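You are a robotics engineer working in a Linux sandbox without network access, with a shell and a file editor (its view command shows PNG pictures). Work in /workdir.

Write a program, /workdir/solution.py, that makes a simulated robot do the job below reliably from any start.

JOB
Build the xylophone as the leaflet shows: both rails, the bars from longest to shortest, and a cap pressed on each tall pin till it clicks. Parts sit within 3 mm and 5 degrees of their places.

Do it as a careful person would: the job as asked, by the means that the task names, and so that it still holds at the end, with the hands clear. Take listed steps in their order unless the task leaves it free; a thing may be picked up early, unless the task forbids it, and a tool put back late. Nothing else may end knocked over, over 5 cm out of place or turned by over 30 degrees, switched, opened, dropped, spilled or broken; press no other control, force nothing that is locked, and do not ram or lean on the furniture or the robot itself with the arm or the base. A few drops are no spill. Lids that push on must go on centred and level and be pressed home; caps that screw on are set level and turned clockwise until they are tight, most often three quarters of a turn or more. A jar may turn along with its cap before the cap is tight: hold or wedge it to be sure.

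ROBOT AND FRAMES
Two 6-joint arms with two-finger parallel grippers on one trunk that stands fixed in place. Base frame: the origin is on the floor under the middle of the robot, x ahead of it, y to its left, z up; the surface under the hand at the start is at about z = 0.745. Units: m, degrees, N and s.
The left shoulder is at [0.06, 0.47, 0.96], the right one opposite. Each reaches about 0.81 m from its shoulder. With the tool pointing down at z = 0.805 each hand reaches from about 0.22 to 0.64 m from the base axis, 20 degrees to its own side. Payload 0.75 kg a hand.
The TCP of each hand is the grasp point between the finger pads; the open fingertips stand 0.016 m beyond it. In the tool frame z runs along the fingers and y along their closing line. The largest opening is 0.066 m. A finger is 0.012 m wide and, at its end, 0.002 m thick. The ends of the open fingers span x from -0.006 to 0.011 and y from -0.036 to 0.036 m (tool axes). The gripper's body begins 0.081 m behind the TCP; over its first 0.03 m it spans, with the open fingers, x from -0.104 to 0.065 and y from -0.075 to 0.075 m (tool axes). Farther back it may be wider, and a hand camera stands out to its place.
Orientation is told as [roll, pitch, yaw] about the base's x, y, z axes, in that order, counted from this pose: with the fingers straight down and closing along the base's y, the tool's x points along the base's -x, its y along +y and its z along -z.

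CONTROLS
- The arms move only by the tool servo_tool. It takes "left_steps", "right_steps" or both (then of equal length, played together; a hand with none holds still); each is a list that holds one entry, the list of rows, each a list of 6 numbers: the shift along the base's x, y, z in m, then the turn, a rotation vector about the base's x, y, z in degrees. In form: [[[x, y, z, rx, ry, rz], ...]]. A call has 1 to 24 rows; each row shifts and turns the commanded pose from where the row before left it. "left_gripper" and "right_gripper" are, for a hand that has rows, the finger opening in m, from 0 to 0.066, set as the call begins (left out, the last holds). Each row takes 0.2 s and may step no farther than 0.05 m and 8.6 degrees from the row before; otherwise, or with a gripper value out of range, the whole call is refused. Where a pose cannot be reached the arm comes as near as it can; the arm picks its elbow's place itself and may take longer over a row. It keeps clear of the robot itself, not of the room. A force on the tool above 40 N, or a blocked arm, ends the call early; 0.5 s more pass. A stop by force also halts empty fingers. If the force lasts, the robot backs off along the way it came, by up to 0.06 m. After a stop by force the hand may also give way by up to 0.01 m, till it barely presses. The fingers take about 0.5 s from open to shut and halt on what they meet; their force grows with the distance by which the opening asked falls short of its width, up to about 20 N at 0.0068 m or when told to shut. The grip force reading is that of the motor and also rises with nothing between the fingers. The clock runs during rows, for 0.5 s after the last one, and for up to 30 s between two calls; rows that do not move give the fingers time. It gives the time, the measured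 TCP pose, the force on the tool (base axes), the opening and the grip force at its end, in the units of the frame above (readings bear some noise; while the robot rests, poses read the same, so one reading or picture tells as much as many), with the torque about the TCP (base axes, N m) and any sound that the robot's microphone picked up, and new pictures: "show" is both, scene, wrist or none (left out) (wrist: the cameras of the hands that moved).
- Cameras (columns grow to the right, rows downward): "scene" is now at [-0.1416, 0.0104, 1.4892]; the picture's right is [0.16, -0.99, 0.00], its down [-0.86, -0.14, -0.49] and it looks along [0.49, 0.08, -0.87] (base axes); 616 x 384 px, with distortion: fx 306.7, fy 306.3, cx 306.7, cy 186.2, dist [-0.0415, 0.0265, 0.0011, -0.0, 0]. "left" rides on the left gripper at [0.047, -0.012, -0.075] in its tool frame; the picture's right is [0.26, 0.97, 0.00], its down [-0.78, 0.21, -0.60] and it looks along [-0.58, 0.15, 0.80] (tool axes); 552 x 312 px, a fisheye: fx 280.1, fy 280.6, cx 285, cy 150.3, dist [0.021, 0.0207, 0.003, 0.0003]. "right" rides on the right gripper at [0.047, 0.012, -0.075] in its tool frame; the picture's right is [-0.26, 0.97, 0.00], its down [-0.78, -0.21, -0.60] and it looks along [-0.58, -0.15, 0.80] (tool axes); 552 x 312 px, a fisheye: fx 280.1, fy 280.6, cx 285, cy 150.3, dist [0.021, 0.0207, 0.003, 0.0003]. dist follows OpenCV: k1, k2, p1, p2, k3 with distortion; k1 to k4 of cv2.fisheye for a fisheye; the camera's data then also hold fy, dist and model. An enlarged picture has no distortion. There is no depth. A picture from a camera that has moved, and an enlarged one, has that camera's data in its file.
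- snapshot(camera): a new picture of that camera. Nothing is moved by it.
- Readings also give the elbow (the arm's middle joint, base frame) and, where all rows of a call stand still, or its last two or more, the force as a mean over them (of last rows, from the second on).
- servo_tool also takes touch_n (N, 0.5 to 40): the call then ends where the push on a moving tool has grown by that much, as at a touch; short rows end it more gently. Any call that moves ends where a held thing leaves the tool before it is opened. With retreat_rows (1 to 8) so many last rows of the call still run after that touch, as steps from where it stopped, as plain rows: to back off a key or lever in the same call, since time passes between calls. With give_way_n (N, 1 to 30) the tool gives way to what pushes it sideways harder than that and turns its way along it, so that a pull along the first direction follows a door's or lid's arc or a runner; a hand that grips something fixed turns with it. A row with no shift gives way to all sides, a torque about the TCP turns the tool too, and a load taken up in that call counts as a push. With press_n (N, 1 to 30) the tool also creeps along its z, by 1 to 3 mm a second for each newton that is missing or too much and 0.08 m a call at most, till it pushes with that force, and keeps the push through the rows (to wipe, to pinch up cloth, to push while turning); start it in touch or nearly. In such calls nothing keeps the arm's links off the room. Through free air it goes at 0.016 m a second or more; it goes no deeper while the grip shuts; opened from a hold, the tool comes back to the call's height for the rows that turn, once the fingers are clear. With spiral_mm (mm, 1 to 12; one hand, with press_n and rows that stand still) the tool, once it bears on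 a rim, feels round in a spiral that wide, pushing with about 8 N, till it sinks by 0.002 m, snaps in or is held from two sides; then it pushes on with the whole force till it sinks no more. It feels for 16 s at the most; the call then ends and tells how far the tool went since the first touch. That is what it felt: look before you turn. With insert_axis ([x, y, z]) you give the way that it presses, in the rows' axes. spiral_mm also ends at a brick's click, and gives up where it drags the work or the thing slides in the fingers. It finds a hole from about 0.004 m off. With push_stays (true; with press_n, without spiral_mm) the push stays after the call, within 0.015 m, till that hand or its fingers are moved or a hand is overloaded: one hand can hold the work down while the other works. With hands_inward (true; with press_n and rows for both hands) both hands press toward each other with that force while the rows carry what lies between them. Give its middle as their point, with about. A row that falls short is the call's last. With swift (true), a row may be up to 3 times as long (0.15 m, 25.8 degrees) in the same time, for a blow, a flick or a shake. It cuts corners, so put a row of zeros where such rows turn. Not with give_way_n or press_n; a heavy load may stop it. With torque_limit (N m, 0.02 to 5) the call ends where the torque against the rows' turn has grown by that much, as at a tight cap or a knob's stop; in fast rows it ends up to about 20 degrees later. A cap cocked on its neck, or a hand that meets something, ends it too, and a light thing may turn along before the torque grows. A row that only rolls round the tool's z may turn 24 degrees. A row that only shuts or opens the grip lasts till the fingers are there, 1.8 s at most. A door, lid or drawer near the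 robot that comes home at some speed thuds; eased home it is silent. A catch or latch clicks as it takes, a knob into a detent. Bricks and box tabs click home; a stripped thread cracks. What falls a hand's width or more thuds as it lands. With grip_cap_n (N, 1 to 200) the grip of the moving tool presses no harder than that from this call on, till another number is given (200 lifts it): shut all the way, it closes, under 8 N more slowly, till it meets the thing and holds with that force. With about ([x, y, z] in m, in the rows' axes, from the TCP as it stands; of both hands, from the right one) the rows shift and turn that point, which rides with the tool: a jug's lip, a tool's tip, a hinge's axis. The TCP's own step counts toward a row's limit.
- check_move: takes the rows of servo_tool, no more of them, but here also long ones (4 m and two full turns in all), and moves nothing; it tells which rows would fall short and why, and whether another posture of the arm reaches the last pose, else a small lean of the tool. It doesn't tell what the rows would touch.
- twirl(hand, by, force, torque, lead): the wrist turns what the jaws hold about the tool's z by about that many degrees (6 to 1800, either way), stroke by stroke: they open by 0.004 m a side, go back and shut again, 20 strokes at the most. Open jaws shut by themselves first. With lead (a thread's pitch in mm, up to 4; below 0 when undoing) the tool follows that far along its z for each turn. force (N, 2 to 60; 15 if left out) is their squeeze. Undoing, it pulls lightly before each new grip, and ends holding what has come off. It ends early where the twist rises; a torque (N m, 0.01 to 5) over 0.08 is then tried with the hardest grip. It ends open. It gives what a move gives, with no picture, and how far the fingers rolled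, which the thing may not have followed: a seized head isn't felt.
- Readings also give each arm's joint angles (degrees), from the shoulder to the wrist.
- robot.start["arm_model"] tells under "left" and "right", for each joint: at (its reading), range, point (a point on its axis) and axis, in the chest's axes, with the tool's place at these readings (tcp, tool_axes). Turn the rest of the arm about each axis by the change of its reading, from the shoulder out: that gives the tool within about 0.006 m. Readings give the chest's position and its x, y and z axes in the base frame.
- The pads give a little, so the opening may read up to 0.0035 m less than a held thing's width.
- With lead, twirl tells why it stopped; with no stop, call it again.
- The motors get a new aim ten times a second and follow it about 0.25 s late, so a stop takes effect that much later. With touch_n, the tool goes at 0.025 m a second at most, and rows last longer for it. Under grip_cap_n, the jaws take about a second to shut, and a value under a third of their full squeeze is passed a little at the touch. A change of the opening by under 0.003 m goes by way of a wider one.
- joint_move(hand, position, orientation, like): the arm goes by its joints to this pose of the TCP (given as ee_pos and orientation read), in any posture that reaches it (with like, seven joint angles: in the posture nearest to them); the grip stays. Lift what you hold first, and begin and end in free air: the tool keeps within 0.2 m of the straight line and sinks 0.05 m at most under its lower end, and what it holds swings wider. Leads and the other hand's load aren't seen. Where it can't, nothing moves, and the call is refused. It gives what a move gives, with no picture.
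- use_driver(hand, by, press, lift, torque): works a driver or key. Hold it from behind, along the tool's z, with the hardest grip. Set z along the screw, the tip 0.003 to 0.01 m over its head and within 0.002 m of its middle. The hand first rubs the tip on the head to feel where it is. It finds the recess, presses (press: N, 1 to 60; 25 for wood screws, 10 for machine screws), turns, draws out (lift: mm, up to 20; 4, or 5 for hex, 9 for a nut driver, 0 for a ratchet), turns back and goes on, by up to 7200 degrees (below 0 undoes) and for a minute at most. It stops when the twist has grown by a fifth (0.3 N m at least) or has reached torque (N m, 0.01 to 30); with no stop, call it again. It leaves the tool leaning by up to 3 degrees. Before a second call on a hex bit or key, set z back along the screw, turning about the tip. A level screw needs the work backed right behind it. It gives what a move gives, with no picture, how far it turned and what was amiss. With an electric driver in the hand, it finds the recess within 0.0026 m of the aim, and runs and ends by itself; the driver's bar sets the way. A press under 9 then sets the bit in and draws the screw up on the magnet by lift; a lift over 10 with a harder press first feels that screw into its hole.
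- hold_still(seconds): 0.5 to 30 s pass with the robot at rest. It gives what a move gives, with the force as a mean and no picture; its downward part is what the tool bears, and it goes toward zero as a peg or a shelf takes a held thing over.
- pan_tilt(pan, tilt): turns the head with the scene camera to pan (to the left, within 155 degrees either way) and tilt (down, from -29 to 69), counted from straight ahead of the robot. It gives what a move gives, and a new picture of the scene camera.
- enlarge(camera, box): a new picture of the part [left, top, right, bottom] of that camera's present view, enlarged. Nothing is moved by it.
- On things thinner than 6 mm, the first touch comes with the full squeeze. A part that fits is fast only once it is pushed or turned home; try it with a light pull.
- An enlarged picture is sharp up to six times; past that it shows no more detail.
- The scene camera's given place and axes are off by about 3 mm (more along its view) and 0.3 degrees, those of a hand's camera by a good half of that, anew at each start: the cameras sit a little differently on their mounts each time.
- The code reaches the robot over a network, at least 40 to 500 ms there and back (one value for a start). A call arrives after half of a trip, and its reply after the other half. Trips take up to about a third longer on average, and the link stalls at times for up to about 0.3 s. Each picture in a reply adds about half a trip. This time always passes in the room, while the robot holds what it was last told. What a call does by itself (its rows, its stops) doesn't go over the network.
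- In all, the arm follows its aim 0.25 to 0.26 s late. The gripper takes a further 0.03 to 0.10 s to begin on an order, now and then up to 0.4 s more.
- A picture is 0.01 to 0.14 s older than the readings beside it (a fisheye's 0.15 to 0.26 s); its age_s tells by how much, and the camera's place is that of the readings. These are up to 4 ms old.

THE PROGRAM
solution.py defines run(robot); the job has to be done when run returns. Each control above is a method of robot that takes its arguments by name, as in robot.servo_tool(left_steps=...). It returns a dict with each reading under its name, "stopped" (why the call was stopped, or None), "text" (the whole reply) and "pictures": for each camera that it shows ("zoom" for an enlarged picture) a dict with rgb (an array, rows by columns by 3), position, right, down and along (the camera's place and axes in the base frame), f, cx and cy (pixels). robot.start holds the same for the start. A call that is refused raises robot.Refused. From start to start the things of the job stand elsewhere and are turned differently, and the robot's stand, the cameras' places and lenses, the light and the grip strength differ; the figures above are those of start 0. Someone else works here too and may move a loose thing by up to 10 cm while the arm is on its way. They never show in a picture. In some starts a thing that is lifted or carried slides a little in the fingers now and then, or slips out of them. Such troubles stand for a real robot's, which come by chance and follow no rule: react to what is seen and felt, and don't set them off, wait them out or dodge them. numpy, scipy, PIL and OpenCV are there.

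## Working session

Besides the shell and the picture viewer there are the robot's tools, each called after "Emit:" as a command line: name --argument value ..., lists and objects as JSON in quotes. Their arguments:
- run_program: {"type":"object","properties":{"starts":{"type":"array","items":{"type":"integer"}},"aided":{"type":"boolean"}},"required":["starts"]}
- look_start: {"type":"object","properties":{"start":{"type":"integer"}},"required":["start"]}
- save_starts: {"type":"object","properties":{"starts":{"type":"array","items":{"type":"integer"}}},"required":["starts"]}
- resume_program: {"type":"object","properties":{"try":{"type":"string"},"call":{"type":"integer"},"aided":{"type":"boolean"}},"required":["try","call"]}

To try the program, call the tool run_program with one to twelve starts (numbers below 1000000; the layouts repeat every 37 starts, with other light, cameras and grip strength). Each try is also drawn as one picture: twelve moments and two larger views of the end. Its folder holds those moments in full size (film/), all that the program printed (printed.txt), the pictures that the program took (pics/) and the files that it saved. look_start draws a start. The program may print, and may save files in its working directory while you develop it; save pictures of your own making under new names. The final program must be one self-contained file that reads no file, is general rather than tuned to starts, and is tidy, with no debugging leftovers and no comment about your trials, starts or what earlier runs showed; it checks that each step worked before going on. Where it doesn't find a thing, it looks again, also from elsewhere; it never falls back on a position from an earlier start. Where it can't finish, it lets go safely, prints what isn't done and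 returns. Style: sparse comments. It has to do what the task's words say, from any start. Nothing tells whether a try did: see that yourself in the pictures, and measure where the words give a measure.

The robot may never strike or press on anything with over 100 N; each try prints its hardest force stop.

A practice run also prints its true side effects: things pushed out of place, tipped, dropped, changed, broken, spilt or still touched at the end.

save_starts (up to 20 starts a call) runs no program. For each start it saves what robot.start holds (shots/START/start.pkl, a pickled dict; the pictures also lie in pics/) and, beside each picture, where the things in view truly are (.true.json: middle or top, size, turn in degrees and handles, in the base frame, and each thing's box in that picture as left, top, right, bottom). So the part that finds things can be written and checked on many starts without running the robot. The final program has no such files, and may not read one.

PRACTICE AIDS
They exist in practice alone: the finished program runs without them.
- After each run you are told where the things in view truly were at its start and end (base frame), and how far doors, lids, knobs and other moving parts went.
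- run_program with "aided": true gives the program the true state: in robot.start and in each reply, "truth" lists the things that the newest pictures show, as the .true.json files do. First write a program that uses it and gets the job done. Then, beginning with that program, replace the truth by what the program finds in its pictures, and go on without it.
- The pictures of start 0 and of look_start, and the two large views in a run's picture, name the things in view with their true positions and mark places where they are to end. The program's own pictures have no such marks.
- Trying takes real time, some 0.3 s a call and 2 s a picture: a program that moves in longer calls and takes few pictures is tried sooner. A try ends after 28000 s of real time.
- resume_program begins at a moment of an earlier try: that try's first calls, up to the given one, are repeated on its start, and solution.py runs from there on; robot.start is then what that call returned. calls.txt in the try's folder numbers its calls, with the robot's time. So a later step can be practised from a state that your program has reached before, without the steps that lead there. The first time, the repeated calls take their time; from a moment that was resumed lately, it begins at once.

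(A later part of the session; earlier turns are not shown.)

Emit:
run_program --starts '[2,4,7,8,10,11,13,17]'

```text
start 2: the program ran to its end; ended at 569 s after 307 calls; force stops 0; side effects: none; picture: runs/031_start2/film.png
truly, at the start (base frame, m): xylophone base middle [0.542, -0.016, 0.772], turned -91.0 degrees; walnut pin rail middle [0.372, -0.014, 0.776], turned -91.0 degrees; maple pin rail middle [0.424, -0.045, 0.771], turned 84.0 degrees; longest padauk bar middle [0.605, 0.283, 0.762], turned -91.0 degrees; second padauk bar middle [0.491, 0.281, 0.762], turned -91.0 degrees; third padauk bar middle [0.548, 0.276, 0.762], turned -91.0 degrees; fourth padauk bar middle [0.422, 0.388, 0.762], turned 97.0 degrees; fifth padauk bar middle [0.579, -0.399, 0.762], turned -178.0 degrees; sixth padauk bar middle [0.426, -0.311, 0.762], turned -85.0 degrees; seventh padauk bar middle [0.676, -0.306, 0.758], turned -151.0 degrees; shortest padauk bar middle [0.382, -0.433, 0.758], turned -161.0 degrees; pin cap middle [0.311, 0.14, 0.763], turned 76.0 degrees; pin cap middle [0.359, 0.213, 0.763], turned 140.0 degrees; pin cap middle [0.286, 0.284, 0.752], turned -163.0 degrees; pin cap middle [0.341, 0.343, 0.763], turned -95.0 degrees; pin cap middle [0.296, -0.352, 0.752], turned 90.0 degrees
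truly, at the end (base frame, m): xylophone base middle [0.539, -0.019, 0.772], turned -92.0 degrees; walnut pin rail middle [0.498, -0.017, 0.794], turned -89.0 degrees; maple pin rail middle [0.58, -0.019, 0.789], turned 86.0 degrees; longest padauk bar middle [0.543, 0.128, 0.8], turned -2.0 degrees; second padauk bar middle [0.424, 0.366, 0.774], turned 104.0 degrees; third padauk bar middle [0.548, 0.276, 0.762], turned -91.0 degrees; fourth padauk bar middle [0.422, 0.387, 0.762], turned 97.0 degrees; fifth padauk bar middle [0.579, -0.399, 0.762], turned -178.0 degrees; sixth padauk bar middle [0.426, -0.311, 0.762], turned -85.0 degrees; seventh padauk bar middle [0.676, -0.306, 0.758], turned -151.0 degrees; shortest padauk bar middle [0.382, -0.433, 0.758], turned -161.0 degrees; pin cap middle [0.311, 0.14, 0.763], turned 76.0 degrees; pin cap middle [0.359, 0.213, 0.763], turned 140.0 degrees; pin cap middle [0.286, 0.284, 0.752], turned -163.0 degrees; pin cap middle [0.341, 0.343, 0.763], turned -95.0 degrees; pin cap middle [0.296, -0.352, 0.752], turned 90.0 degrees
Looking again: test drop
Looking again: test drop
Looking again: test drop
Looking again: test drop
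Looking again: bar 2 is not where it was
Looking again: bar 2 is not where it was
Looking again: bar 2 is not where it was
Looking again: bar 2 is not where it was
Looking again: bar 2 is not where it was
Looking again: bar 2 is not where it was
Looking again: bar 2 is not where it was
Not fitted: bar 2, bar 3, bar 4, bar 5, bar 6, bar 7, bar 8, 8 of the caps

start 4: the program ran to its end; ended at 366 s after 151 calls; force stops 0; side effects: none; picture: runs/031_start4/film.png
truly, at the start (base frame, m): xylophone base middle [0.535, -0.02, 0.772], turned -90.0 degrees; walnut pin rail middle [0.365, -0.02, 0.776], turned -90.0 degrees; maple pin rail middle [0.418, -0.02, 0.771], turned -90.0 degrees; longest padauk bar middle [0.62, 0.303, 0.762], turned 103.0 degrees; second padauk bar middle [0.481, 0.276, 0.762], turned -90.0 degrees; third padauk bar middle [0.538, 0.273, 0.762], turned -90.0 degrees; fourth padauk bar middle [0.424, 0.269, 0.762], turned -90.0 degrees; fifth padauk bar middle [0.69, -0.306, 0.757], turned -41.0 degrees; sixth padauk bar middle [0.491, -0.306, 0.762], turned -27.0 degrees; seventh padauk bar middle [0.595, -0.298, 0.762], turned -90.0 degrees; shortest padauk bar middle [0.348, -0.369, 0.762], turned -130.0 degrees; pin cap middle [0.311, -0.046, 0.763], turned -18.0 degrees; pin cap middle [0.515, 0.388, 0.752], turned -69.0 degrees; pin cap middle [0.323, 0.328, 0.763], turned -92.0 degrees; pin cap middle [0.445, 0.402, 0.752], turned 80.0 degrees; pin cap middle [0.292, 0.041, 0.752], turned -92.0 degrees
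truly, at the end (base frame, m): xylophone base middle [0.534, -0.02, 0.772], turned -90.0 degrees; walnut pin rail middle [0.493, -0.02, 0.794], turned -87.0 degrees; maple pin rail middle [0.576, -0.02, 0.789], turned -93.0 degrees; longest padauk bar middle [0.538, 0.173, 0.769], turned -175.0 degrees; second padauk bar middle [0.481, 0.276, 0.762], turned -90.0 degrees; third padauk bar middle [0.538, 0.273, 0.762], turned -90.0 degrees; fourth padauk bar middle [0.424, 0.269, 0.762], turned -90.0 degrees; fifth padauk bar middle [0.69, -0.306, 0.757], turned -41.0 degrees; sixth padauk bar middle [0.491, -0.306, 0.762], turned -27.0 degrees; seventh padauk bar middle [0.595, -0.298, 0.762], turned -90.0 degrees; shortest padauk bar middle [0.348, -0.369, 0.762], turned -130.0 degrees; pin cap middle [0.311, -0.046, 0.763], turned -18.0 degrees; pin cap middle [0.515, 0.388, 0.752], turned -69.0 degrees; pin cap middle [0.323, 0.328, 0.763], turned -91.0 degrees; pin cap middle [0.445, 0.402, 0.752], turned 80.0 degrees; pin cap middle [0.292, 0.041, 0.752], turned -92.0 degrees
Looking again: test drop
Not fitted: bar 1, bar 2, bar 3, bar 4, bar 5, bar 6, bar 7, bar 8, 8 of the caps

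start 7: the program ran to its end; ended at 547 s after 292 calls; force stops 0; side effects: none; picture: runs/031_start7/film.png
truly, at the start (base frame, m): xylophone base middle [0.531, 0.005, 0.772], turned -89.0 degrees; walnut pin rail middle [0.361, 0.001, 0.776], turned -89.0 degrees; maple pin rail middle [0.414, 0.002, 0.771], turned -89.0 degrees; longest padauk bar middle [0.56, 0.252, 0.762], turned 4.0 degrees; second padauk bar middle [0.489, 0.381, 0.762], turned -75.0 degrees; third padauk bar middle [0.355, 0.404, 0.762], turned -100.0 degrees; fourth padauk bar middle [0.413, 0.291, 0.762], turned -89.0 degrees; fifth padauk bar middle [0.535, -0.336, 0.762], turned -91.0 degrees; sixth padauk bar middle [0.426, -0.28, 0.762], turned -89.0 degrees; seventh padauk bar middle [0.597, -0.272, 0.762], turned -89.0 degrees; shortest padauk bar middle [0.294, -0.314, 0.757], turned -89.0 degrees; pin cap middle [0.625, 0.074, 0.763], turned -36.0 degrees; pin cap middle [0.314, -0.036, 0.763], turned 32.0 degrees; pin cap middle [0.29, 0.449, 0.752], turned -42.0 degrees; pin cap middle [0.278, 0.34, 0.752], turned -21.0 degrees; pin cap middle [0.484, -0.361, 0.763], turned -96.0 degrees
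truly, at the end (base frame, m): xylophone base middle [0.526, 0.003, 0.772], turned -90.0 degrees; walnut pin rail middle [0.485, 0.003, 0.794], turned -87.0 degrees; maple pin rail middle [0.567, 0.003, 0.789], turned -92.0 degrees; longest padauk bar middle [0.525, 0.149, 0.8], turned 0.0 degrees; second padauk bar middle [0.526, 0.108, 0.8], turned 0.0 degrees; third padauk bar middle [0.42, 0.432, 0.766], turned 111.0 degrees; fourth padauk bar middle [0.413, 0.291, 0.762], turned -89.0 degrees; fifth padauk bar middle [0.535, -0.336, 0.762], turned -91.0 degrees; sixth padauk bar middle [0.426, -0.279, 0.762], turned -89.0 degrees; seventh padauk bar middle [0.597, -0.272, 0.762], turned -89.0 degrees; shortest padauk bar middle [0.294, -0.314, 0.757], turned -89.0 degrees; pin cap middle [0.503, 0.163, 0.781], turned 49.0 degrees; pin cap middle [0.314, -0.036, 0.763], turned 32.0 degrees; pin cap middle [0.29, 0.449, 0.752], turned -42.0 degrees; pin cap middle [0.278, 0.34, 0.752], turned -21.0 degrees; pin cap middle [0.388, -0.383, 0.763], turned 111.0 degrees
Looking again: test drop
Looking again: test drop
Looking again: bar 3 is not where it was
Looking again: bar 3 is not where it was
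Looking again: bar 3 is not where it was
Looking again: bar 3 is not where it was
Looking again: bar 3 is not where it was
Looking again: bar 3 is not where it was
Looking again: bar 3 is not where it was
Not fitted: bar 3, bar 4, bar 5, bar 6, bar 7, bar 8, 8 of the caps

start 8: the program ran to its end; ended at 991 s after 706 calls; force stops 2, the hardest at 44 N; side effects: none; picture: runs/031_start8/film.png
truly, at the start (base frame, m): xylophone base middle [0.535, 0.03, 0.772], turned -90.0 degrees; walnut pin rail middle [0.349, 0.038, 0.776], turned 90.0 degrees; maple pin rail middle [0.418, 0.03, 0.771], turned -90.0 degrees; longest padauk bar middle [0.595, 0.33, 0.762], turned -90.0 degrees; second padauk bar middle [0.428, 0.448, 0.757], turned 8.0 degrees; third padauk bar middle [0.538, 0.323, 0.762], turned -90.0 degrees; fourth padauk bar middle [0.424, 0.319, 0.762], turned -90.0 degrees; fifth padauk bar middle [0.545, -0.353, 0.762], turned 3.0 degrees; sixth padauk bar middle [0.367, -0.213, 0.762], turned 76.0 degrees; seventh padauk bar middle [0.546, -0.224, 0.762], turned -162.0 degrees; shortest padauk bar middle [0.296, -0.247, 0.761], turned -98.0 degrees; pin cap middle [0.479, 0.246, 0.763], turned 97.0 degrees; pin cap middle [0.317, 0.018, 0.763], turned -72.0 degrees; pin cap middle [0.285, 0.23, 0.752], turned -118.0 degrees; pin cap middle [0.315, 0.29, 0.763], turned -106.0 degrees; pin cap middle [0.655, -0.237, 0.752], turned 165.0 degrees
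truly, at the end (base frame, m): xylophone base middle [0.512, -0.027, 0.772], turned -79.0 degrees; walnut pin rail middle [0.47, -0.036, 0.802], turned 105.0 degrees; maple pin rail middle [0.553, -0.019, 0.789], turned -82.0 degrees; longest padauk bar middle [0.48, 0.115, 0.813], turned 12.0 degrees; second padauk bar middle [0.488, 0.072, 0.812], turned -170.0 degrees; third padauk bar middle [0.498, 0.033, 0.811], turned 11.0 degrees; fourth padauk bar middle [0.507, -0.008, 0.81], turned -168.0 degrees; fifth padauk bar middle [0.516, -0.049, 0.806], turned 12.0 degrees; sixth padauk bar middle [0.525, -0.09, 0.803], turned -168.0 degrees; seventh padauk bar middle [0.533, -0.13, 0.802], turned -168.0 degrees; shortest padauk bar middle [0.542, -0.172, 0.801], turned 12.0 degrees; pin cap middle [0.443, 0.064, 0.828], turned -13.0 degrees; pin cap middle [0.338, -0.061, 0.763], turned -82.0 degrees; pin cap middle [0.382, -0.063, 0.763], turned -40.0 degrees; pin cap middle [0.432, 0.105, 0.829], turned 46.0 degrees; pin cap middle [0.418, -0.122, 0.763], turned 5.0 degrees
Looking again: test drop
Looking again: bar 4 is not where it was
Looking again: test drop
Looking again: test drop
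Looking again: test drop
Looking again: test drop
Looking again: the base is not where it was
Looking again: the base is not where it was
Looking again: the base is not where it was
Looking again: the base is not where it was
Looking again: the base is not in sight
Looking again: the base is not in sight
Looking again: the base is not in sight
Looking again: the base is not in sight
Not fitted: 6 of the caps

start 10: the program ran to its end; ended at 783 s after 400 calls; force stops 0; side effects: none; picture: runs/031_start10/film.png
truly, at the start (base frame, m): xylophone base middle [0.523, 0.063, 0.772], turned -90.0 degrees; walnut pin rail middle [0.289, 0.191, 0.776], turned 90.0 degrees; maple pin rail middle [0.406, 0.062, 0.771], turned -90.0 degrees; longest padauk bar middle [0.582, 0.363, 0.762], turned -90.0 degrees; second padauk bar middle [0.468, 0.359, 0.762], turned -90.0 degrees; third padauk bar middle [0.528, 0.406, 0.762], turned -83.0 degrees; fourth padauk bar middle [0.387, 0.378, 0.762], turned 119.0 degrees; fifth padauk bar middle [0.526, -0.223, 0.762], turned -90.0 degrees; sixth padauk bar middle [0.292, -0.112, 0.762], turned -79.0 degrees; seventh padauk bar middle [0.588, -0.246, 0.762], turned 109.0 degrees; shortest padauk bar middle [0.469, -0.212, 0.762], turned -90.0 degrees; pin cap middle [0.362, 0.113, 0.763], turned 60.0 degrees; pin cap middle [0.396, 0.503, 0.752], turned -75.0 degrees; pin cap middle [0.663, 0.437, 0.752], turned 23.0 degrees; pin cap middle [0.325, 0.209, 0.763], turned 115.0 degrees; pin cap middle [0.307, -0.345, 0.752], turned 1.0 degrees
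truly, at the end (base frame, m): xylophone base middle [0.522, 0.063, 0.772], turned -90.0 degrees; walnut pin rail middle [0.48, 0.063, 0.794], turned -87.0 degrees; maple pin rail middle [0.563, 0.064, 0.789], turned -92.0 degrees; longest padauk bar middle [0.52, 0.211, 0.8], turned -180.0 degrees; second padauk bar middle [0.521, 0.169, 0.8], turned -180.0 degrees; third padauk bar middle [0.521, 0.127, 0.8], turned 0.0 degrees; fourth padauk bar middle [0.521, 0.085, 0.8], turned -179.0 degrees; fifth padauk bar middle [0.542, -0.094, 0.8], turned 149.0 degrees; sixth padauk bar middle [0.292, -0.112, 0.762], turned -79.0 degrees; seventh padauk bar middle [0.588, -0.246, 0.762], turned 109.0 degrees; shortest padauk bar middle [0.469, -0.212, 0.762], turned -90.0 degrees; pin cap middle [0.362, 0.113, 0.763], turned 60.0 degrees; pin cap middle [0.396, 0.503, 0.752], turned -75.0 degrees; pin cap middle [0.663, 0.437, 0.752], turned 23.0 degrees; pin cap middle [0.325, 0.209, 0.763], turned 115.0 degrees; pin cap middle [0.307, -0.345, 0.752], turned 1.0 degrees
Looking again: test drop
Looking again: test drop
Looking again: test drop
Looking again: the left arm does not get there
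Looking again: the left arm does not get there
Looking again: the left arm does not get there
Looking again: the left arm does not get there
Looking again: the left arm does not get there
Looking again: the left arm does not get there
Looking again: the left arm does not get there
Not fitted: bar 5, bar 6, bar 7, bar 8, 8 of the caps

start 11: the program ran to its end; ended at 1706 s after 947 calls; force stops 0; side effects: none; picture: runs/031_start11/film.png
truly, at the start (base frame, m): xylophone base middle [0.555, -0.026, 0.772], turned -96.0 degrees; walnut pin rail middle [0.365, -0.02, 0.776], turned -90.0 degrees; maple pin rail middle [0.418, -0.02, 0.771], turned -90.0 degrees; longest padauk bar middle [0.292, 0.228, 0.758], turned 90.0 degrees; second padauk bar middle [0.481, 0.276, 0.762], turned -90.0 degrees; third padauk bar middle [0.551, 0.308, 0.762], turned 87.0 degrees; fourth padauk bar middle [0.357, 0.261, 0.762], turned 89.0 degrees; fifth padauk bar middle [0.538, -0.305, 0.762], turned -90.0 degrees; sixth padauk bar middle [0.457, -0.445, 0.751], turned -3.0 degrees; seventh padauk bar middle [0.584, -0.335, 0.762], turned -84.0 degrees; shortest padauk bar middle [0.426, -0.264, 0.762], turned 92.0 degrees; pin cap middle [0.306, -0.013, 0.763], turned -41.0 degrees; pin cap middle [0.479, 0.429, 0.752], turned -148.0 degrees; pin cap middle [0.382, 0.377, 0.763], turned -14.0 degrees; pin cap middle [0.611, 0.292, 0.763], turned -105.0 degrees; pin cap middle [0.336, -0.314, 0.763], turned -83.0 degrees
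truly, at the end (base frame, m): xylophone base middle [0.552, -0.028, 0.772], turned -97.0 degrees; walnut pin rail middle [0.51, -0.023, 0.794], turned -94.0 degrees; maple pin rail middle [0.593, -0.032, 0.789], turned -99.0 degrees; longest padauk bar middle [0.568, 0.118, 0.8], turned -6.0 degrees; second padauk bar middle [0.563, 0.076, 0.8], turned 174.0 degrees; third padauk bar middle [0.558, 0.035, 0.8], turned -6.0 degrees; fourth padauk bar middle [0.554, -0.007, 0.8], turned -6.0 degrees; fifth padauk bar middle [0.549, -0.049, 0.8], turned 174.0 degrees; sixth padauk bar middle [0.544, -0.091, 0.8], turned 174.0 degrees; seventh padauk bar middle [0.539, -0.132, 0.8], turned -6.0 degrees; shortest padauk bar middle [0.534, -0.174, 0.8], turned 174.0 degrees; pin cap middle [0.514, 0.04, 0.813], turned 131.0 degrees; pin cap middle [0.509, -0.044, 0.813], turned 36.0 degrees; pin cap middle [0.52, 0.124, 0.813], turned 6.0 degrees; pin cap middle [0.517, 0.082, 0.813], turned 71.0 degrees; pin cap middle [0.503, -0.128, 0.813], turned 100.0 degrees
Looking again: test drop
Looking again: test drop
Looking again: test drop
Looking again: test drop
Looking again: test drop
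Looking again: the fingers are stopped on their way down
Looking again: bar 5 is not seen in the fingers
Looking again: test drop
Looking again: test drop
Looking again: test drop
Looking again: test drop
Looking again: test drop
The xylophone is built.

start 13: the program ran to its end; ended at 537 s after 326 calls; force stops 2, the hardest at 43 N; side effects: none; picture: runs/031_start13/film.png
truly, at the start (base frame, m): xylophone base middle [0.485, 0.08, 0.772], turned -90.0 degrees; walnut pin rail middle [0.315, 0.08, 0.776], turned -90.0 degrees; maple pin rail middle [0.368, 0.08, 0.771], turned -90.0 degrees; longest padauk bar middle [0.545, 0.38, 0.762], turned -90.0 degrees; second padauk bar middle [0.431, 0.376, 0.762], turned -90.0 degrees; third padauk bar middle [0.587, 0.303, 0.762], turned 89.0 degrees; fourth padauk bar middle [0.297, 0.437, 0.762], turned -89.0 degrees; fifth padauk bar middle [0.665, -0.249, 0.751], turned -112.0 degrees; sixth padauk bar middle [0.374, -0.202, 0.762], turned -90.0 degrees; seventh padauk bar middle [0.48, -0.202, 0.762], turned 24.0 degrees; shortest padauk bar middle [0.462, -0.306, 0.762], turned -175.0 degrees; pin cap middle [0.282, 0.139, 0.763], turned -127.0 degrees; pin cap middle [0.39, 0.489, 0.752], turned 83.0 degrees; pin cap middle [0.323, 0.312, 0.763], turned -41.0 degrees; pin cap middle [0.611, 0.423, 0.752], turned -100.0 degrees; pin cap middle [0.296, -0.298, 0.763], turned -78.0 degrees
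truly, at the end (base frame, m): xylophone base middle [0.376, 0.039, 0.772], turned -49.0 degrees; walnut pin rail middle [0.345, 0.013, 0.794], turned -47.0 degrees; maple pin rail middle [0.408, 0.066, 0.789], turned -52.0 degrees; longest padauk bar middle [0.261, 0.164, 0.793], turned 69.0 degrees; second padauk bar middle [0.308, 0.119, 0.8], turned 41.0 degrees; third padauk bar middle [0.318, 0.071, 0.805], turned -16.0 degrees; fourth padauk bar middle [0.297, 0.437, 0.762], turned -89.0 degrees; fifth padauk bar middle [0.665, -0.249, 0.751], turned -112.0 degrees; sixth padauk bar middle [0.374, -0.202, 0.762], turned -90.0 degrees; seventh padauk bar middle [0.48, -0.202, 0.762], turned 24.0 degrees; shortest padauk bar middle [0.462, -0.306, 0.762], turned -175.0 degrees; pin cap middle [0.231, 0.086, 0.752], turned -111.0 degrees; pin cap middle [0.39, 0.489, 0.752], turned 83.0 degrees; pin cap middle [0.323, 0.312, 0.763], turned -41.0 degrees; pin cap middle [0.611, 0.423, 0.752], turned -100.0 degrees; pin cap middle [0.296, -0.298, 0.763], turned -78.0 degrees
Looking again: test drop
Looking again: test drop
Looking again: bar 2 is not where it was
Looking again: the base is not where it was
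Looking again: the base is not in sight
Looking again: the base is not in sight
Looking again: the base is not in sight
Looking again: the base is not in sight
Looking again: the base is not in sight
Looking again: the base is not in sight
Looking again: the base is not in sight
Not fitted: bar 3, bar 4, bar 5, bar 6, bar 7, bar 8, 8 of the caps

start 17: the program ran to its end; ended at 2321 s after 1179 calls; force stops 0; side effects: none; picture: runs/031_start17/film.png
truly, at the start (base frame, m): xylophone base middle [0.535, -0.02, 0.772], turned -90.0 degrees; walnut pin rail middle [0.365, -0.02, 0.776], turned -90.0 degrees; maple pin rail middle [0.418, -0.02, 0.771], turned -90.0 degrees; longest padauk bar middle [0.602, 0.323, 0.762], turned 92.0 degrees; second padauk bar middle [0.481, 0.276, 0.762], turned -90.0 degrees; third padauk bar middle [0.294, 0.388, 0.758], turned -99.0 degrees; fourth padauk bar middle [0.424, 0.269, 0.762], turned -90.0 degrees; fifth padauk bar middle [0.538, -0.305, 0.762], turned -90.0 degrees; sixth padauk bar middle [0.424, -0.302, 0.762], turned -90.0 degrees; seventh padauk bar middle [0.382, -0.434, 0.759], turned -165.0 degrees; shortest padauk bar middle [0.481, -0.294, 0.762], turned -90.0 degrees; pin cap middle [0.67, 0.12, 0.752], turned 37.0 degrees; pin cap middle [0.291, 0.126, 0.752], turned 51.0 degrees; pin cap middle [0.331, 0.242, 0.763], turned 165.0 degrees; pin cap middle [0.517, -0.412, 0.763], turned 46.0 degrees; pin cap middle [0.309, -0.302, 0.763], turned -84.0 degrees
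truly, at the end (base frame, m): xylophone base middle [0.533, -0.022, 0.772], turned -90.0 degrees; walnut pin rail middle [0.492, -0.023, 0.794], turned -87.0 degrees; maple pin rail middle [0.575, -0.022, 0.789], turned -93.0 degrees; longest padauk bar middle [0.534, 0.125, 0.8], turned 0.0 degrees; second padauk bar middle [0.534, 0.082, 0.8], turned 0.0 degrees; third padauk bar middle [0.534, 0.041, 0.8], turned -180.0 degrees; fourth padauk bar middle [0.534, -0.002, 0.8], turned 0.0 degrees; fifth padauk bar middle [0.533, -0.043, 0.8], turned 0.0 degrees; sixth padauk bar middle [0.533, -0.085, 0.8], turned 1.0 degrees; seventh padauk bar middle [0.533, -0.127, 0.8], turned -179.0 degrees; shortest padauk bar middle [0.533, -0.169, 0.8], turned -179.0 degrees; pin cap middle [0.454, 0.068, 0.763], turned 87.0 degrees; pin cap middle [0.498, -0.17, 0.813], turned 81.0 degrees; pin cap middle [0.501, 0.087, 0.813], turned 136.0 degrees; pin cap middle [0.495, -0.086, 0.813], turned 162.0 degrees; pin cap middle [0.491, -0.002, 0.813], turned 136.0 degrees
Looking again: test drop
Looking again: test drop
Looking again: the part slipped out of the fingers
Looking again: the left arm does not get there
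Looking again: the left arm does not get there
Looking again: the left arm does not get there
Looking again: the left arm does not get there
Looking again: the left arm does not get there
Looking again: the part slipped out of the fingers
Looking again: bar 5 is not where it was
Looking again: bar 5 is not where it was
Looking again: bar 5 is not where it was
Looking again: bar 5 is not where it was
Looking again: bar 5 is not where it was
Looking again: test drop
Looking again: test drop
Looking again: a cap is not where it was
Looking again: test drop
Looking again: a cap is not where it was
Looking again: a cap is not where it was
Looking again: a cap is not where it was
Looking again: test drop
Looking again: a cap is not where it was
Looking again: the next part is not found or not in reach
Looking again: a cap is not where it was
Looking again: a cap is not where it was
Looking again: a cap is not where it was
Looking again: a cap is not where it was
Looking again: a cap is not where it was
Looking again: a cap is not where it was
Not fitted: 2 of the caps
```

```bash
cd /workdir; for s in 2 4 7; do echo == $s; awk '/^DROP/{n=NR} {a[NR]=$0} END{for(i=n;i<n+22&&i<=NR;i++)print a[i]}' runs/031_start$s/log.txt | cut -c1-170; done
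```

```text
== 2
DROP bar 2 24 41 [425.1 365.7 809.9]
TROUBLE test drop
travel left 20 [1.4 1.8 2.5 0.3 0.8 0.3]
  crossing bar 4 1090.0 0.17 19 0.00 hol:0.12 red:0.18
survey 14 loose; 8 caps ['bar 4']
  pic 43 survey
MOVE bar 2 left from 0.435,0.367,0.756 t0 to seat u-47 z9 l30 c0 gap38 call223 t403
travel left 18 [2.9 -0.9 -1.7 0.3 -0.5 -0.2]
orient 0.49 119 [-5.5 -2.3 2.9 1.0 -1.8 0.7] False
  pic 44 orient
sight bar 2 0.33 31 0.35 hol:0.00 red:0.45 [-12.0 -7.3 0.7 0.3 0.3 -8.0]
  pic 45 sight bar 2
TROUBLE bar 2 is not where it was
travel left 18 [-1.6 -0.1 -1.1 -0.2 0.0 -0.1]
  crossing bar 4 1098.0 0.17 19 0.00 hol:0.12 red:0.18
survey 14 loose; 8 caps ['bar 4']
  pic 46 survey
MOVE bar 2 left from 0.435,0.367,0.756 t0 to seat u-47 z9 l30 c3 gap38 call236 t427
travel left 20 [1.3 -0.1 -0.4 0.0 -0.1 -0.2]
orient 0.43 104 [-1.5 -2.0 0.1 -0.1 0.8 0.8] False
  pic 47 orient
sight bar 2 0.28 23 0.48 hol:0.06 red:0.34 [9.9 5.4 -2.4 -36.1 -0.1 -8.2]
== 4
DROP bar 1 40 43 [542.4 149.0 830.5]
TROUBLE test drop
travel left 26 [-1.6 0.2 -0.5 -0.2 0.1 0.3]
survey 17 loose; 9 caps []
  pic 26 survey
MOVE bar 1 left from 0.525,0.183,0.786 t91 to 0.40,-0.01,75 u36 z6 l90 c7 gap24 call113 t216
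travel left 25 [-2.4 -0.6 -0.1 -0.1 0.1 0.4]
orient 0.51 288 [0.9 -2.6 -0.9 0.6 0.3 -0.0] True
  near bar 3 1.00 38 [-0.5 0.7 -0.0 0.4 0.0 -0.1]
sight bar 1 0.84 115 0.29 hol:0.50 red:0.91 [10.9 -8.0 -1.0 -6.0 -0.7 1.8]
  pic 27 sight bar 1
MOVE bar 1 left from 0.535,0.185,0.777 t84 to 0.40,-0.01,75 u36 z6 l90 c7 gap24 call116 t239
travel left 4 [3.2 -1.7 -0.7 0.1 0.0 -0.1]
orient 0.52 273 [0.8 -0.9 -0.5 0.3 0.4 0.1] True
  near bar 3 1.00 26 [-0.8 0.6 -0.1 0.4 0.1 -0.2]
sight bar 1 0.81 109 0.29 hol:0.00 red:0.99 [3.4 -8.2 -1.3 5.5 0.1 1.3]
  pic 28 sight bar 1
MOVE bar 1 left from 0.539,0.185,0.769 t90 to 0.38,-0.01,90 u76 z6 l90 c8 gap24 call118 t248
travel left 4 [-1.1 1.4 1.9 0.2 -0.0 -0.0]
orient 0.76 224 [-0.3 -0.4 1.9 -0.2 -1.0 -0.1] True
sight bar 1 0.90 123 0.46 hol:0.50 red:0.98 [1.6 -0.3 1.4 -10.9 0.1 -0.5]
  pic 29 sight bar 1
== 7
DROP bar 3 23 40 [427.2 429.8 807.9]
TROUBLE test drop
travel left 17 [1.2 2.0 1.8 0.3 0.2 0.1]
survey 13 loose; 7 caps []
  pic 47 survey
MOVE bar 3 left from 0.422,0.430,0.752 t5 to seat u-44 z9 l30 c0 gap38 call208 t410
travel left 19 [1.0 -0.1 -1.0 0.0 -0.4 -0.3]
orient 0.44 91 [3.1 -3.4 -0.3 1.6 2.3 -1.7] False
  pic 48 orient
sight bar 3 0.39 37 0.31 hol:0.12 red:0.49 [2.0 -5.3 1.5 -13.4 -1.0 -0.4]
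  pic 49 sight bar 3
TROUBLE bar 3 is not where it was
travel left 19 [-1.3 0.2 1.2 -0.1 0.3 -0.2]
survey 13 loose; 7 caps []
  pic 50 survey
MOVE bar 3 left from 0.422,0.430,0.752 t5 to seat u-44 z9 l30 c3 gap38 call221 t431
travel left 17 [-0.3 -1.3 -2.3 -0.4 -0.6 0.1]
orient 0.46 76 [1.2 -1.7 0.4 -0.1 1.3 0.2] False
  pic 51 orient
  near bar 4 0.00 0 [0.0 0.0 -0.0 0.0 -0.0 0.0]
sight bar 3 0.37 35 0.34 hol:0.04 red:0.48 [10.3 0.6 0.6 0.4 -0.8 -0.4]
  pic 52 sight bar 3
```

```bash
cd /workdir; cat > exp/crop.py <<'E'
import sys,cv2,numpy as np
# crop.py out  file:x0,y0,x1,y1:scale ...   (rows of 3)
ims=[]
cols=int(sys.argv[1])
for a in sys.argv[2:]:
    f,*r=a.split(':'); im=cv2.imread(f if f.startswith('/') else '/workdir/runs/'+f)
    if r and r[0]:
        x0,y0,x1,y1=map(int,r[0].split(',')); im=im[y0:y1,x0:x1]
    if len(r)>1: im=cv2.resize(im,None,fx=float(r[1]),fy=float(r[1]),interpolation=cv2.INTER_CUBIC)
    ims.append(im)
h=max(i.shape[0] for i in ims);w=max(i.shape[1] for i in ims)
M=np.zeros((h*((len(ims)+cols-1)//cols),w*cols,3),np.uint8)
for k,i in enumerate(ims): M[k//cols*h:k//cols*h+i.shape[0],k%cols*w:k%cols*w+i.shape[1]]=i
cv2.imwrite('/tmp/m.png',M)
E
python3 exp/crop.py 3 031_start2/d043.jpg:550,220,950,560:1.35 031_start4/d026.jpg:750,130,1150,470:1.35 031_start7/d047.jpg:450,220,850,560:1.35 031_start2/d045.jpg 031_start4/d029.jpg 031_start7/d049.jpg; grep -A40 "pic 29 sight" runs/031_start4/log.txt | grep -E "MOVE|sight bar . [01]" | cut -c1-150
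```

```text
MOVE bar 1 left from 0.540,0.184,0.769 t79 to 0.40,-0.01,75 u36 z6 l90 c7 gap24 call120 t256
sight bar 1 0.83 118 0.24 hol:0.00 red:1.00 [-1.5 0.4 -1.7 11.2 0.1 0.6]
MOVE bar 1 left from 0.539,0.186,0.769 t90 to 0.38,-0.01,90 u76 z6 l90 c8 gap24 call123 t265
sight bar 1 0.90 123 0.38 hol:0.50 red:0.98 [1.2 1.2 1.4 -10.0 -0.2 0.2]
MOVE bar 1 left from 0.540,0.185,0.770 t80 to 0.39,-0.01,-60 u-12 z6 l90 c7 gap24 call125 t274
sight bar 1 0.85 131 0.26 hol:0.00 red:1.00 [0.4 -1.0 -1.5 10.3 -0.1 -1.5]
MOVE bar 1 left from 0.540,0.186,0.769 t91 to 0.38,-0.01,90 u76 z6 l90 c8 gap24 call128 t283
sight bar 1 0.90 123 0.33 hol:0.50 red:0.98 [-0.1 1.0 1.3 -9.5 0.1 1.1]
MOVE bar 1 left from 0.540,0.185,0.770 t81 to 0.39,-0.01,-60 u0 z6 l90 c7 gap24 call130 t292
sight bar 1 0.84 129 0.27 hol:0.00 red:1.00 [-0.4 -0.9 -1.6 9.4 -0.0 -0.4]
MOVE bar 1 left from 0.540,0.186,0.769 t90 to 0.38,-0.01,90 u76 z6 l90 c8 gap24 call133 t301
sight bar 1 0.91 119 0.29 hol:0.50 red:1.00 [0.6 1.1 1.5 -7.9 -0.0 0.4]
MOVE bar 1 left from 0.541,0.185,0.770 t82 to 0.40,-0.01,75 u36 z6 l90 c7 gap24 call135 t310
sight bar 1 0.84 126 0.24 hol:0.00 red:1.00 [-1.5 -0.6 -1.7 7.9 0.2 0.1]
```

View /tmp/m.png

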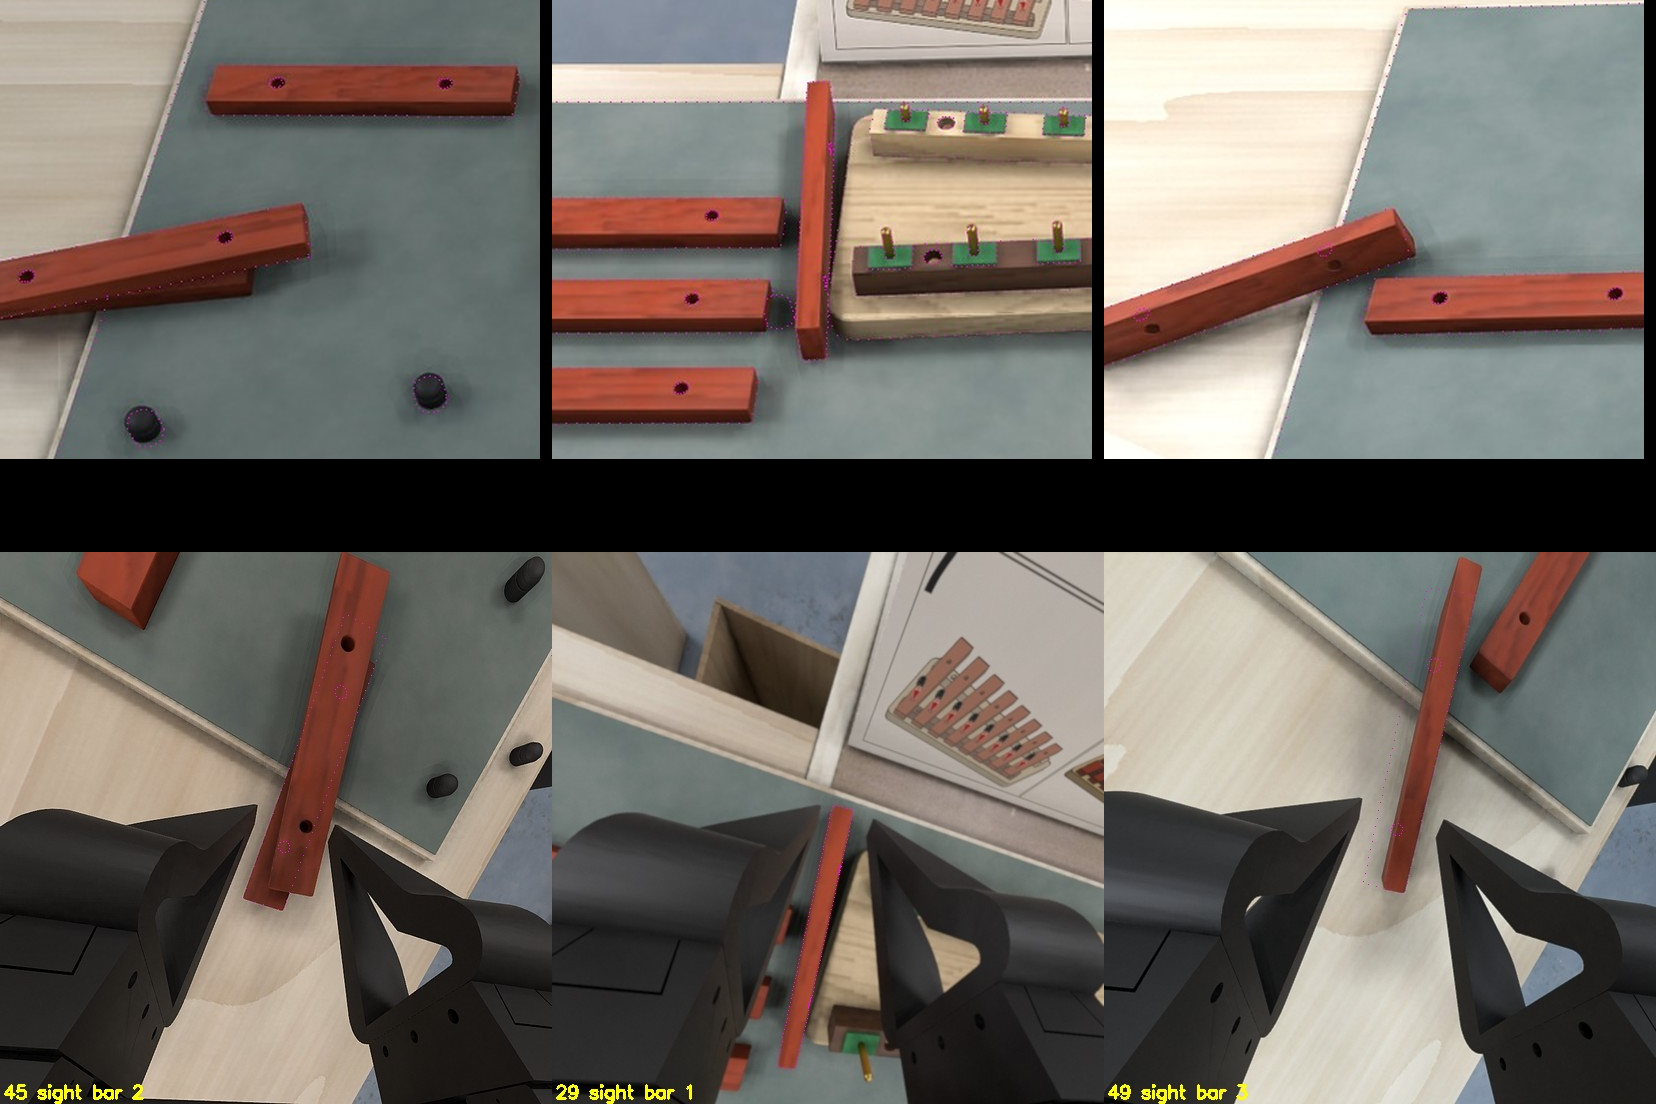

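```bash
cd /workdir; for s in 13; do echo == $s; awk '/^DROP/{n=NR} {a[NR]=$0} END{for(i=n;i<n+75&&i<=NR;i++)print a[i]}' runs/031_start$s/log.txt | grep -vE "^(travel|orient|  near|  hover|  misses)" | cut -c1-170; done;  for s in 10; do echo == $s; awk '/^DROP/{n=NR} {a[NR]=$0} END{for(i=n;i<n+16&&i<=NR;i++)print a[i]}' runs/031_start$s/log.txt | cut -c1-170; grep MOVE runs/031_start$s/log.txt | tail -7; done
```

```text
== 13
DROP bar 2 13 16 [470.6 204.7 833.0]
TROUBLE test drop
survey 15 loose; 8 caps []
  pic 37 survey
MOVE bar 2 left from 0.443,0.213,0.816 t21 to seat u-47 z9 l30 c0 gap38 call162 t285
sight bar 2 0.59 37 0.33 hol:0.38 red:0.72 [9.6 -0.9 0.6 -42.2 -1.9 -1.2]
  pic 38 sight bar 2
MOVE bar 2 left from 0.453,0.213,0.815 t25 to seat u-47 z9 l18 c1 gap38 call165 t298
sight bar 2 0.74 43 0.41 hol:0.59 red:0.83 [-0.0 2.0 -3.4 -43.1 0.7 -5.5]
  pic 39 sight bar 2
MOVE bar 2 left from 0.452,0.214,0.811 t68 to 0.32,0.09,-120 u0 z6 l90 c5 gap24 call167 t302
sight bar 2 0.58 33 0.28 hol:0.50 red:0.64 [8.1 -1.4 -2.8 21.5 -3.0 1.9]
  pic 40 sight bar 2
MOVE bar 2 left from 0.460,0.210,0.810 t46 to seat u-72 z12 l30 c4 gap38 call169 t315
sight bar 2 0.63 36 0.30 hol:0.33 red:0.85 [4.4 1.7 -0.6 -41.2 0.6 -4.3]
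  pic 41 sight bar 2
MOVE bar 2 left from 0.464,0.211,0.808 t87 to 0.32,0.09,-120 u0 z6 l90 c5 gap24 call173 t329
sight bar 2 0.86 108 0.25 hol:0.50 red:0.94 [7.6 3.2 -5.4 -3.8 -1.1 -0.0]
  pic 42 sight bar 2
MOVE bar 2 left from 0.472,0.206,0.805 t91 to 0.32,0.09,-120 u0 z6 l90 c5 gap24 call177 t351
sight bar 2 0.82 112 0.29 hol:0.50 red:0.88 [0.2 -0.2 -0.3 -2.0 -0.0 0.2]
  pic 43 sight bar 2
  at grip 0.88 [0.9 -0.4 -0.8 0.2 0.2 0.2]
  gripped 11.00 [1.6 -0.3 -0.3 0.1 0.3 0.2]
held 0.86 108 0.30 hol:0.17 red:0.93 [0.5 -0.2 0.3 -0.3 0.5 -0.6] gap 11.00
  pic 44 held
held 0.89 113 0.15 hol:0.00 red:0.98 [-0.4 -0.0 0.0 1.5 -0.2 -0.4] gap 11.00
  put down [0.8 0.4 0.6 0.0 -0.1 -0.2]
MOVE bar 2 left from 0.324,0.087,0.756 t0 to seat u-47 z9 l30 c0 gap38 call193 t388
sight bar 2 0.34 29 0.62 hol:0.42 red:0.31 [-1.2 6.2 -3.4 -38.4 0.0 1.3]
  pic 45 sight bar 2
TROUBLE bar 2 is not where it was
survey 15 loose; 8 caps []
  pic 46 survey
MOVE bar 2 left from 0.315,0.091,0.756 t0 to seat u-47 z9 l18 c2 gap38 call208 t406
sight bar 2 1.00 93 0.22 hol:1.00 red:1.00 [0.5 -0.6 0.4 -1.0 -0.1 0.1]
  pic 47 sight bar 2
  at grip 0.61 [0.5 0.2 0.3 -0.0 0.1 0.1]
  gripped 25.40 [1.0 0.4 0.9 -0.1 0.4 -0.2]
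held 0.97 75 0.21 hol:0.92 red:0.98 [0.7 -0.3 1.0 -0.0 -0.2 0.1] gap 25.40
  pic 48 held
held 0.92 71 0.23 hol:0.58 red:0.98 [-0.1 -0.0 -0.3 0.1 -0.1 0.0] gap 25.40
base 0.74 372 0.57 bra:0.80 gre:0.78 hol:0.38 map:0.02 red:0.92 wal:0.79 woo:0.97 [0.3 0.1 -0.6 -0.0 0.1 0.0]
  pic 49 base
held 0.97 76 0.20 hol:0.83 red:1.00 [0.0 0.0 0.0 -0.0 0.0 0.0] gap 25.40
base 0.74 368 0.58 bra:0.88 gre:0.72 hol:0.64 map:0.08 red:0.88 wal:0.77 woo:0.97 [-0.3 -0.0 0.5 -0.1 0.1 -0.1]
  pic 50 base
  thread [0.6 -0.6 13.8 0.6 -0.5 14.2]
held 0.97 75 0.21 hol:0.92 red:0.98 [-0.0 -0.0 -0.1 0.1 0.0 0.0] gap 25.40
base 0.74 342 0.57 bra:0.83 gre:0.74 hol:0.69 map:0.32 red:0.77 wal:0.72 woo:1.00 [0.1 0.2 -0.3 -0.1 0.1 0.0]
== 10
DROP bar 5 35 42 [546.3 -92.6 832.9]
TROUBLE test drop
travel right 26 [-2.1 -0.2 -0.2 0.4 -0.1 -0.3]
survey 12 loose; 8 caps []
  pic 70 survey
MOVE bar 5 left from 0.530,-0.091,0.812 t19 to seat u-51 z9 l38 c3 gap38 call303 t599
  no route
  no route
  no route
  no route
  no route
TROUBLE the left arm does not get there
travel left 20 [-0.2 0.8 -0.0 -0.2 0.1 -0.1]
survey 12 loose; 8 caps []
  pic 71 survey
MOVE bar 5 left from 0.530,-0.091,0.812 t19 to seat u-51 z9 l38 c3 gap38 call318 t630
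MOVE bar 5 left from 0.530,-0.091,0.812 t19 to seat u-51 z9 l38 c3 gap38 call303 t599
MOVE bar 5 left from 0.530,-0.091,0.812 t19 to seat u-51 z9 l38 c3 gap38 call318 t630
MOVE bar 5 left from 0.530,-0.091,0.812 t19 to seat u-51 z9 l38 c3 gap38 call334 t657
MOVE bar 5 left from 0.530,-0.091,0.812 t19 to seat u-51 z9 l38 c3 gap38 call349 t682
MOVE bar 5 left from 0.530,-0.091,0.812 t19 to seat u-51 z9 l38 c3 gap38 call364 t707
MOVE bar 5 left from 0.530,-0.091,0.812 t19 to seat u-51 z9 l38 c3 gap38 call379 t732
MOVE bar 5 left from 0.530,-0.091,0.812 t19 to seat u-51 z9 l38 c3 gap38 call394 t758
```

```bash
cd /workdir; awk '/MOVE bar 3/{f=1} f' runs/031_start13/log.txt | grep -vE "^(travel|orient|  near)" | cut -c1-170 | head -60
```

```text
MOVE bar 3 left from 0.582,0.311,0.754 t1 to seat u-44 z12 l30 c2 gap38 call237 t446
sight bar 3 0.99 89 0.23 hol:1.00 red:0.98 [-0.9 -0.3 1.3 -1.2 0.6 -0.0]
  pic 56 sight bar 3
  at grip 0.26 [-0.1 0.2 0.3 0.1 -0.1 -0.0]
  gripped 25.60 [-0.5 0.7 -0.2 -0.0 -0.1 -0.0]
held 1.00 89 0.38 hol:1.00 red:1.00 [-0.1 -0.6 1.3 -0.6 0.5 0.1] gap 25.60
  pic 57 held
held 0.83 73 0.32 hol:0.38 red:1.00 [0.3 -0.0 -0.1 0.1 2.4 1.9] gap 25.60
  base others 0.01 0.02
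base 0.01 3 0.40 bra:0.00 gre:0.00 hol:0.00 map:0.02 red:0.00 wal:0.01 woo:0.17 [-1.8 0.0 -0.2 0.0 0.0 -0.6]
  pic 58 base
TROUBLE the base is not where it was
   !! left hand): the force on the tool passed its limit at 43 N (th None []
   !! (left hand): the force on the tool passed its limit at 40 N (t None []
  put down [-7.1 -7.9 25.1 -0.0 -0.5 -0.4]
TROUBLE the base is not in sight
TROUBLE the base is not in sight
TROUBLE the base is not in sight
TROUBLE the base is not in sight
TROUBLE the base is not in sight
TROUBLE the base is not in sight
TROUBLE the base is not in sight
FAILED
END calls 326 clock 535.70 real 1037.82 cpu 120.00
```

```bash
cd /workdir; grep -nE "MOVE|TROUBLE|DROP|!!.*force|base shift [0-9]{2}|base shift [4-9]|felt" runs/031_start8/log.txt | cut -c1-150
```

```text
5:MOVE the maple rail left from 0.421,0.031,0.756 t0 to seat u-91 z9 l30 c0 gap30 call13 t14
52:MOVE the walnut rail left from 0.352,0.038,0.756 t1 to seat u-91 z9 l30 c0 gap30 call49 t109
95:MOVE bar 1 left from 0.597,0.330,0.756 t0 to seat u-49 z9 l30 c0 gap38 call76 t139
131:MOVE bar 2 left from 0.434,0.448,0.750 t16 to seat u-47 z9 l30 c0 gap38 call106 t178
140:DROP bar 2 1 31 [428.5 453.9 770.6]
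141:TROUBLE test drop
145:MOVE bar 2 left from 0.426,0.455,0.745 t0 to seat u-47 z9 l30 c2 gap38 call129 t202
184:MOVE bar 3 left from 0.541,0.324,0.756 t0 to seat u-44 z9 l30 c0 gap38 call157 t239
223:MOVE bar 4 left from 0.427,0.319,0.756 t0 to seat u-42 z9 l30 c0 gap38 call192 t289
229:TROUBLE bar 4 is not where it was
233:MOVE bar 4 left from 0.439,0.256,0.755 t7 to seat u-11 z9 l30 c2 gap38 call208 t312
239:MOVE bar 4 left from 0.437,0.255,0.755 t2 to seat u-42 z12 l30 c2 gap38 call211 t322
248:DROP bar 4 23 44 [357.0 343.2 823.0]
249:TROUBLE test drop
253:MOVE bar 4 left from 0.357,0.343,0.756 t0 to seat u-42 z9 l30 c2 gap38 call234 t353
291:  base shift 5.16
292:MOVE bar 5 right from 0.548,-0.353,0.756 t0 to seat u-61 z9 l18 c5 gap38 call265 t397
343:MOVE bar 6 right from 0.370,-0.213,0.756 t0 to seat u-38 z9 l25 c1 gap38 call306 t470
353:DROP bar 6 13 17 [531.8 -72.7 836.3]
354:TROUBLE test drop
358:MOVE bar 6 right from 0.544,-0.066,0.794 t0 to seat u-10 z9 l30 c3 gap38 call328 t494
363:MOVE bar 6 right from 0.535,-0.065,0.798 t5 to seat u0 z9 l30 c4 gap38 call331 t506
368:MOVE bar 6 right from 0.535,-0.063,0.799 t12 to seat u10 z9 l30 c4 gap38 call333 t509
417:MOVE bar 7 right from 0.549,-0.224,0.756 t0 to seat u-36 z9 l18 c3 gap38 call365 t551
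426:DROP bar 7 5 11 [552.1 -135.8 831.3]
427:TROUBLE test drop
431:MOVE bar 7 right from 0.559,-0.174,0.756 t0 to seat u-45 z9 l30 c3 gap38 call390 t576
474:MOVE bar 8 right from 0.304,-0.248,0.753 t30 to seat u-34 z12 l30 c3 gap38 call420 t616
526:MOVE a cap right from 0.436,-0.384,0.745 t0 to seat u-2 z10 l30 c0 gap26 call455 t670
551:MOVE a cap right from 0.337,-0.377,0.745 t0 to 0.38,0.03,110 u-4 z9 l35 c3 gap26 call481 t709
561:DROP a cap 16 25 [419.4 -121.1 772.0]
562:TROUBLE test drop
566:MOVE a cap left from 0.316,0.290,0.756 t0 to seat u-2 z10 l30 c0 gap26 call504 t734
591:MOVE a cap left from 0.479,0.246,0.756 t0 to seat u-2 z10 l30 c0 gap26 call525 t765
615:  base shift 4.25
616:MOVE a cap left from 0.489,0.136,0.809 t0 to seat u-2 z10 l30 c0 gap26 call553 t797
630:TROUBLE the base is not where it was
632:   !! left hand): the force on the tool passed its limit at 44 N (th pop []
634:   !! (left hand): the force on the tool passed its limit at 40 N (t pop []
639:MOVE a cap left from 0.288,0.231,0.745 t0 to seat u-1 z10 l21 c1 gap26 call585 t834
654:TROUBLE the base is not where it was
660:MOVE a cap left from 0.318,0.019,0.756 t0 to seat u-2 z10 l30 c0 gap26 call615 t881
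674:TROUBLE the base is not where it was
680:MOVE a cap right from 0.342,-0.059,0.756 t0 to seat u-2 z10 l30 c0 gap26 call645 t922
695:TROUBLE the base is not where it was
699:TROUBLE the base is not in sight
700:TROUBLE the base is not in sight
701:TROUBLE the base is not in sight
702:TROUBLE the base is not in sight
```

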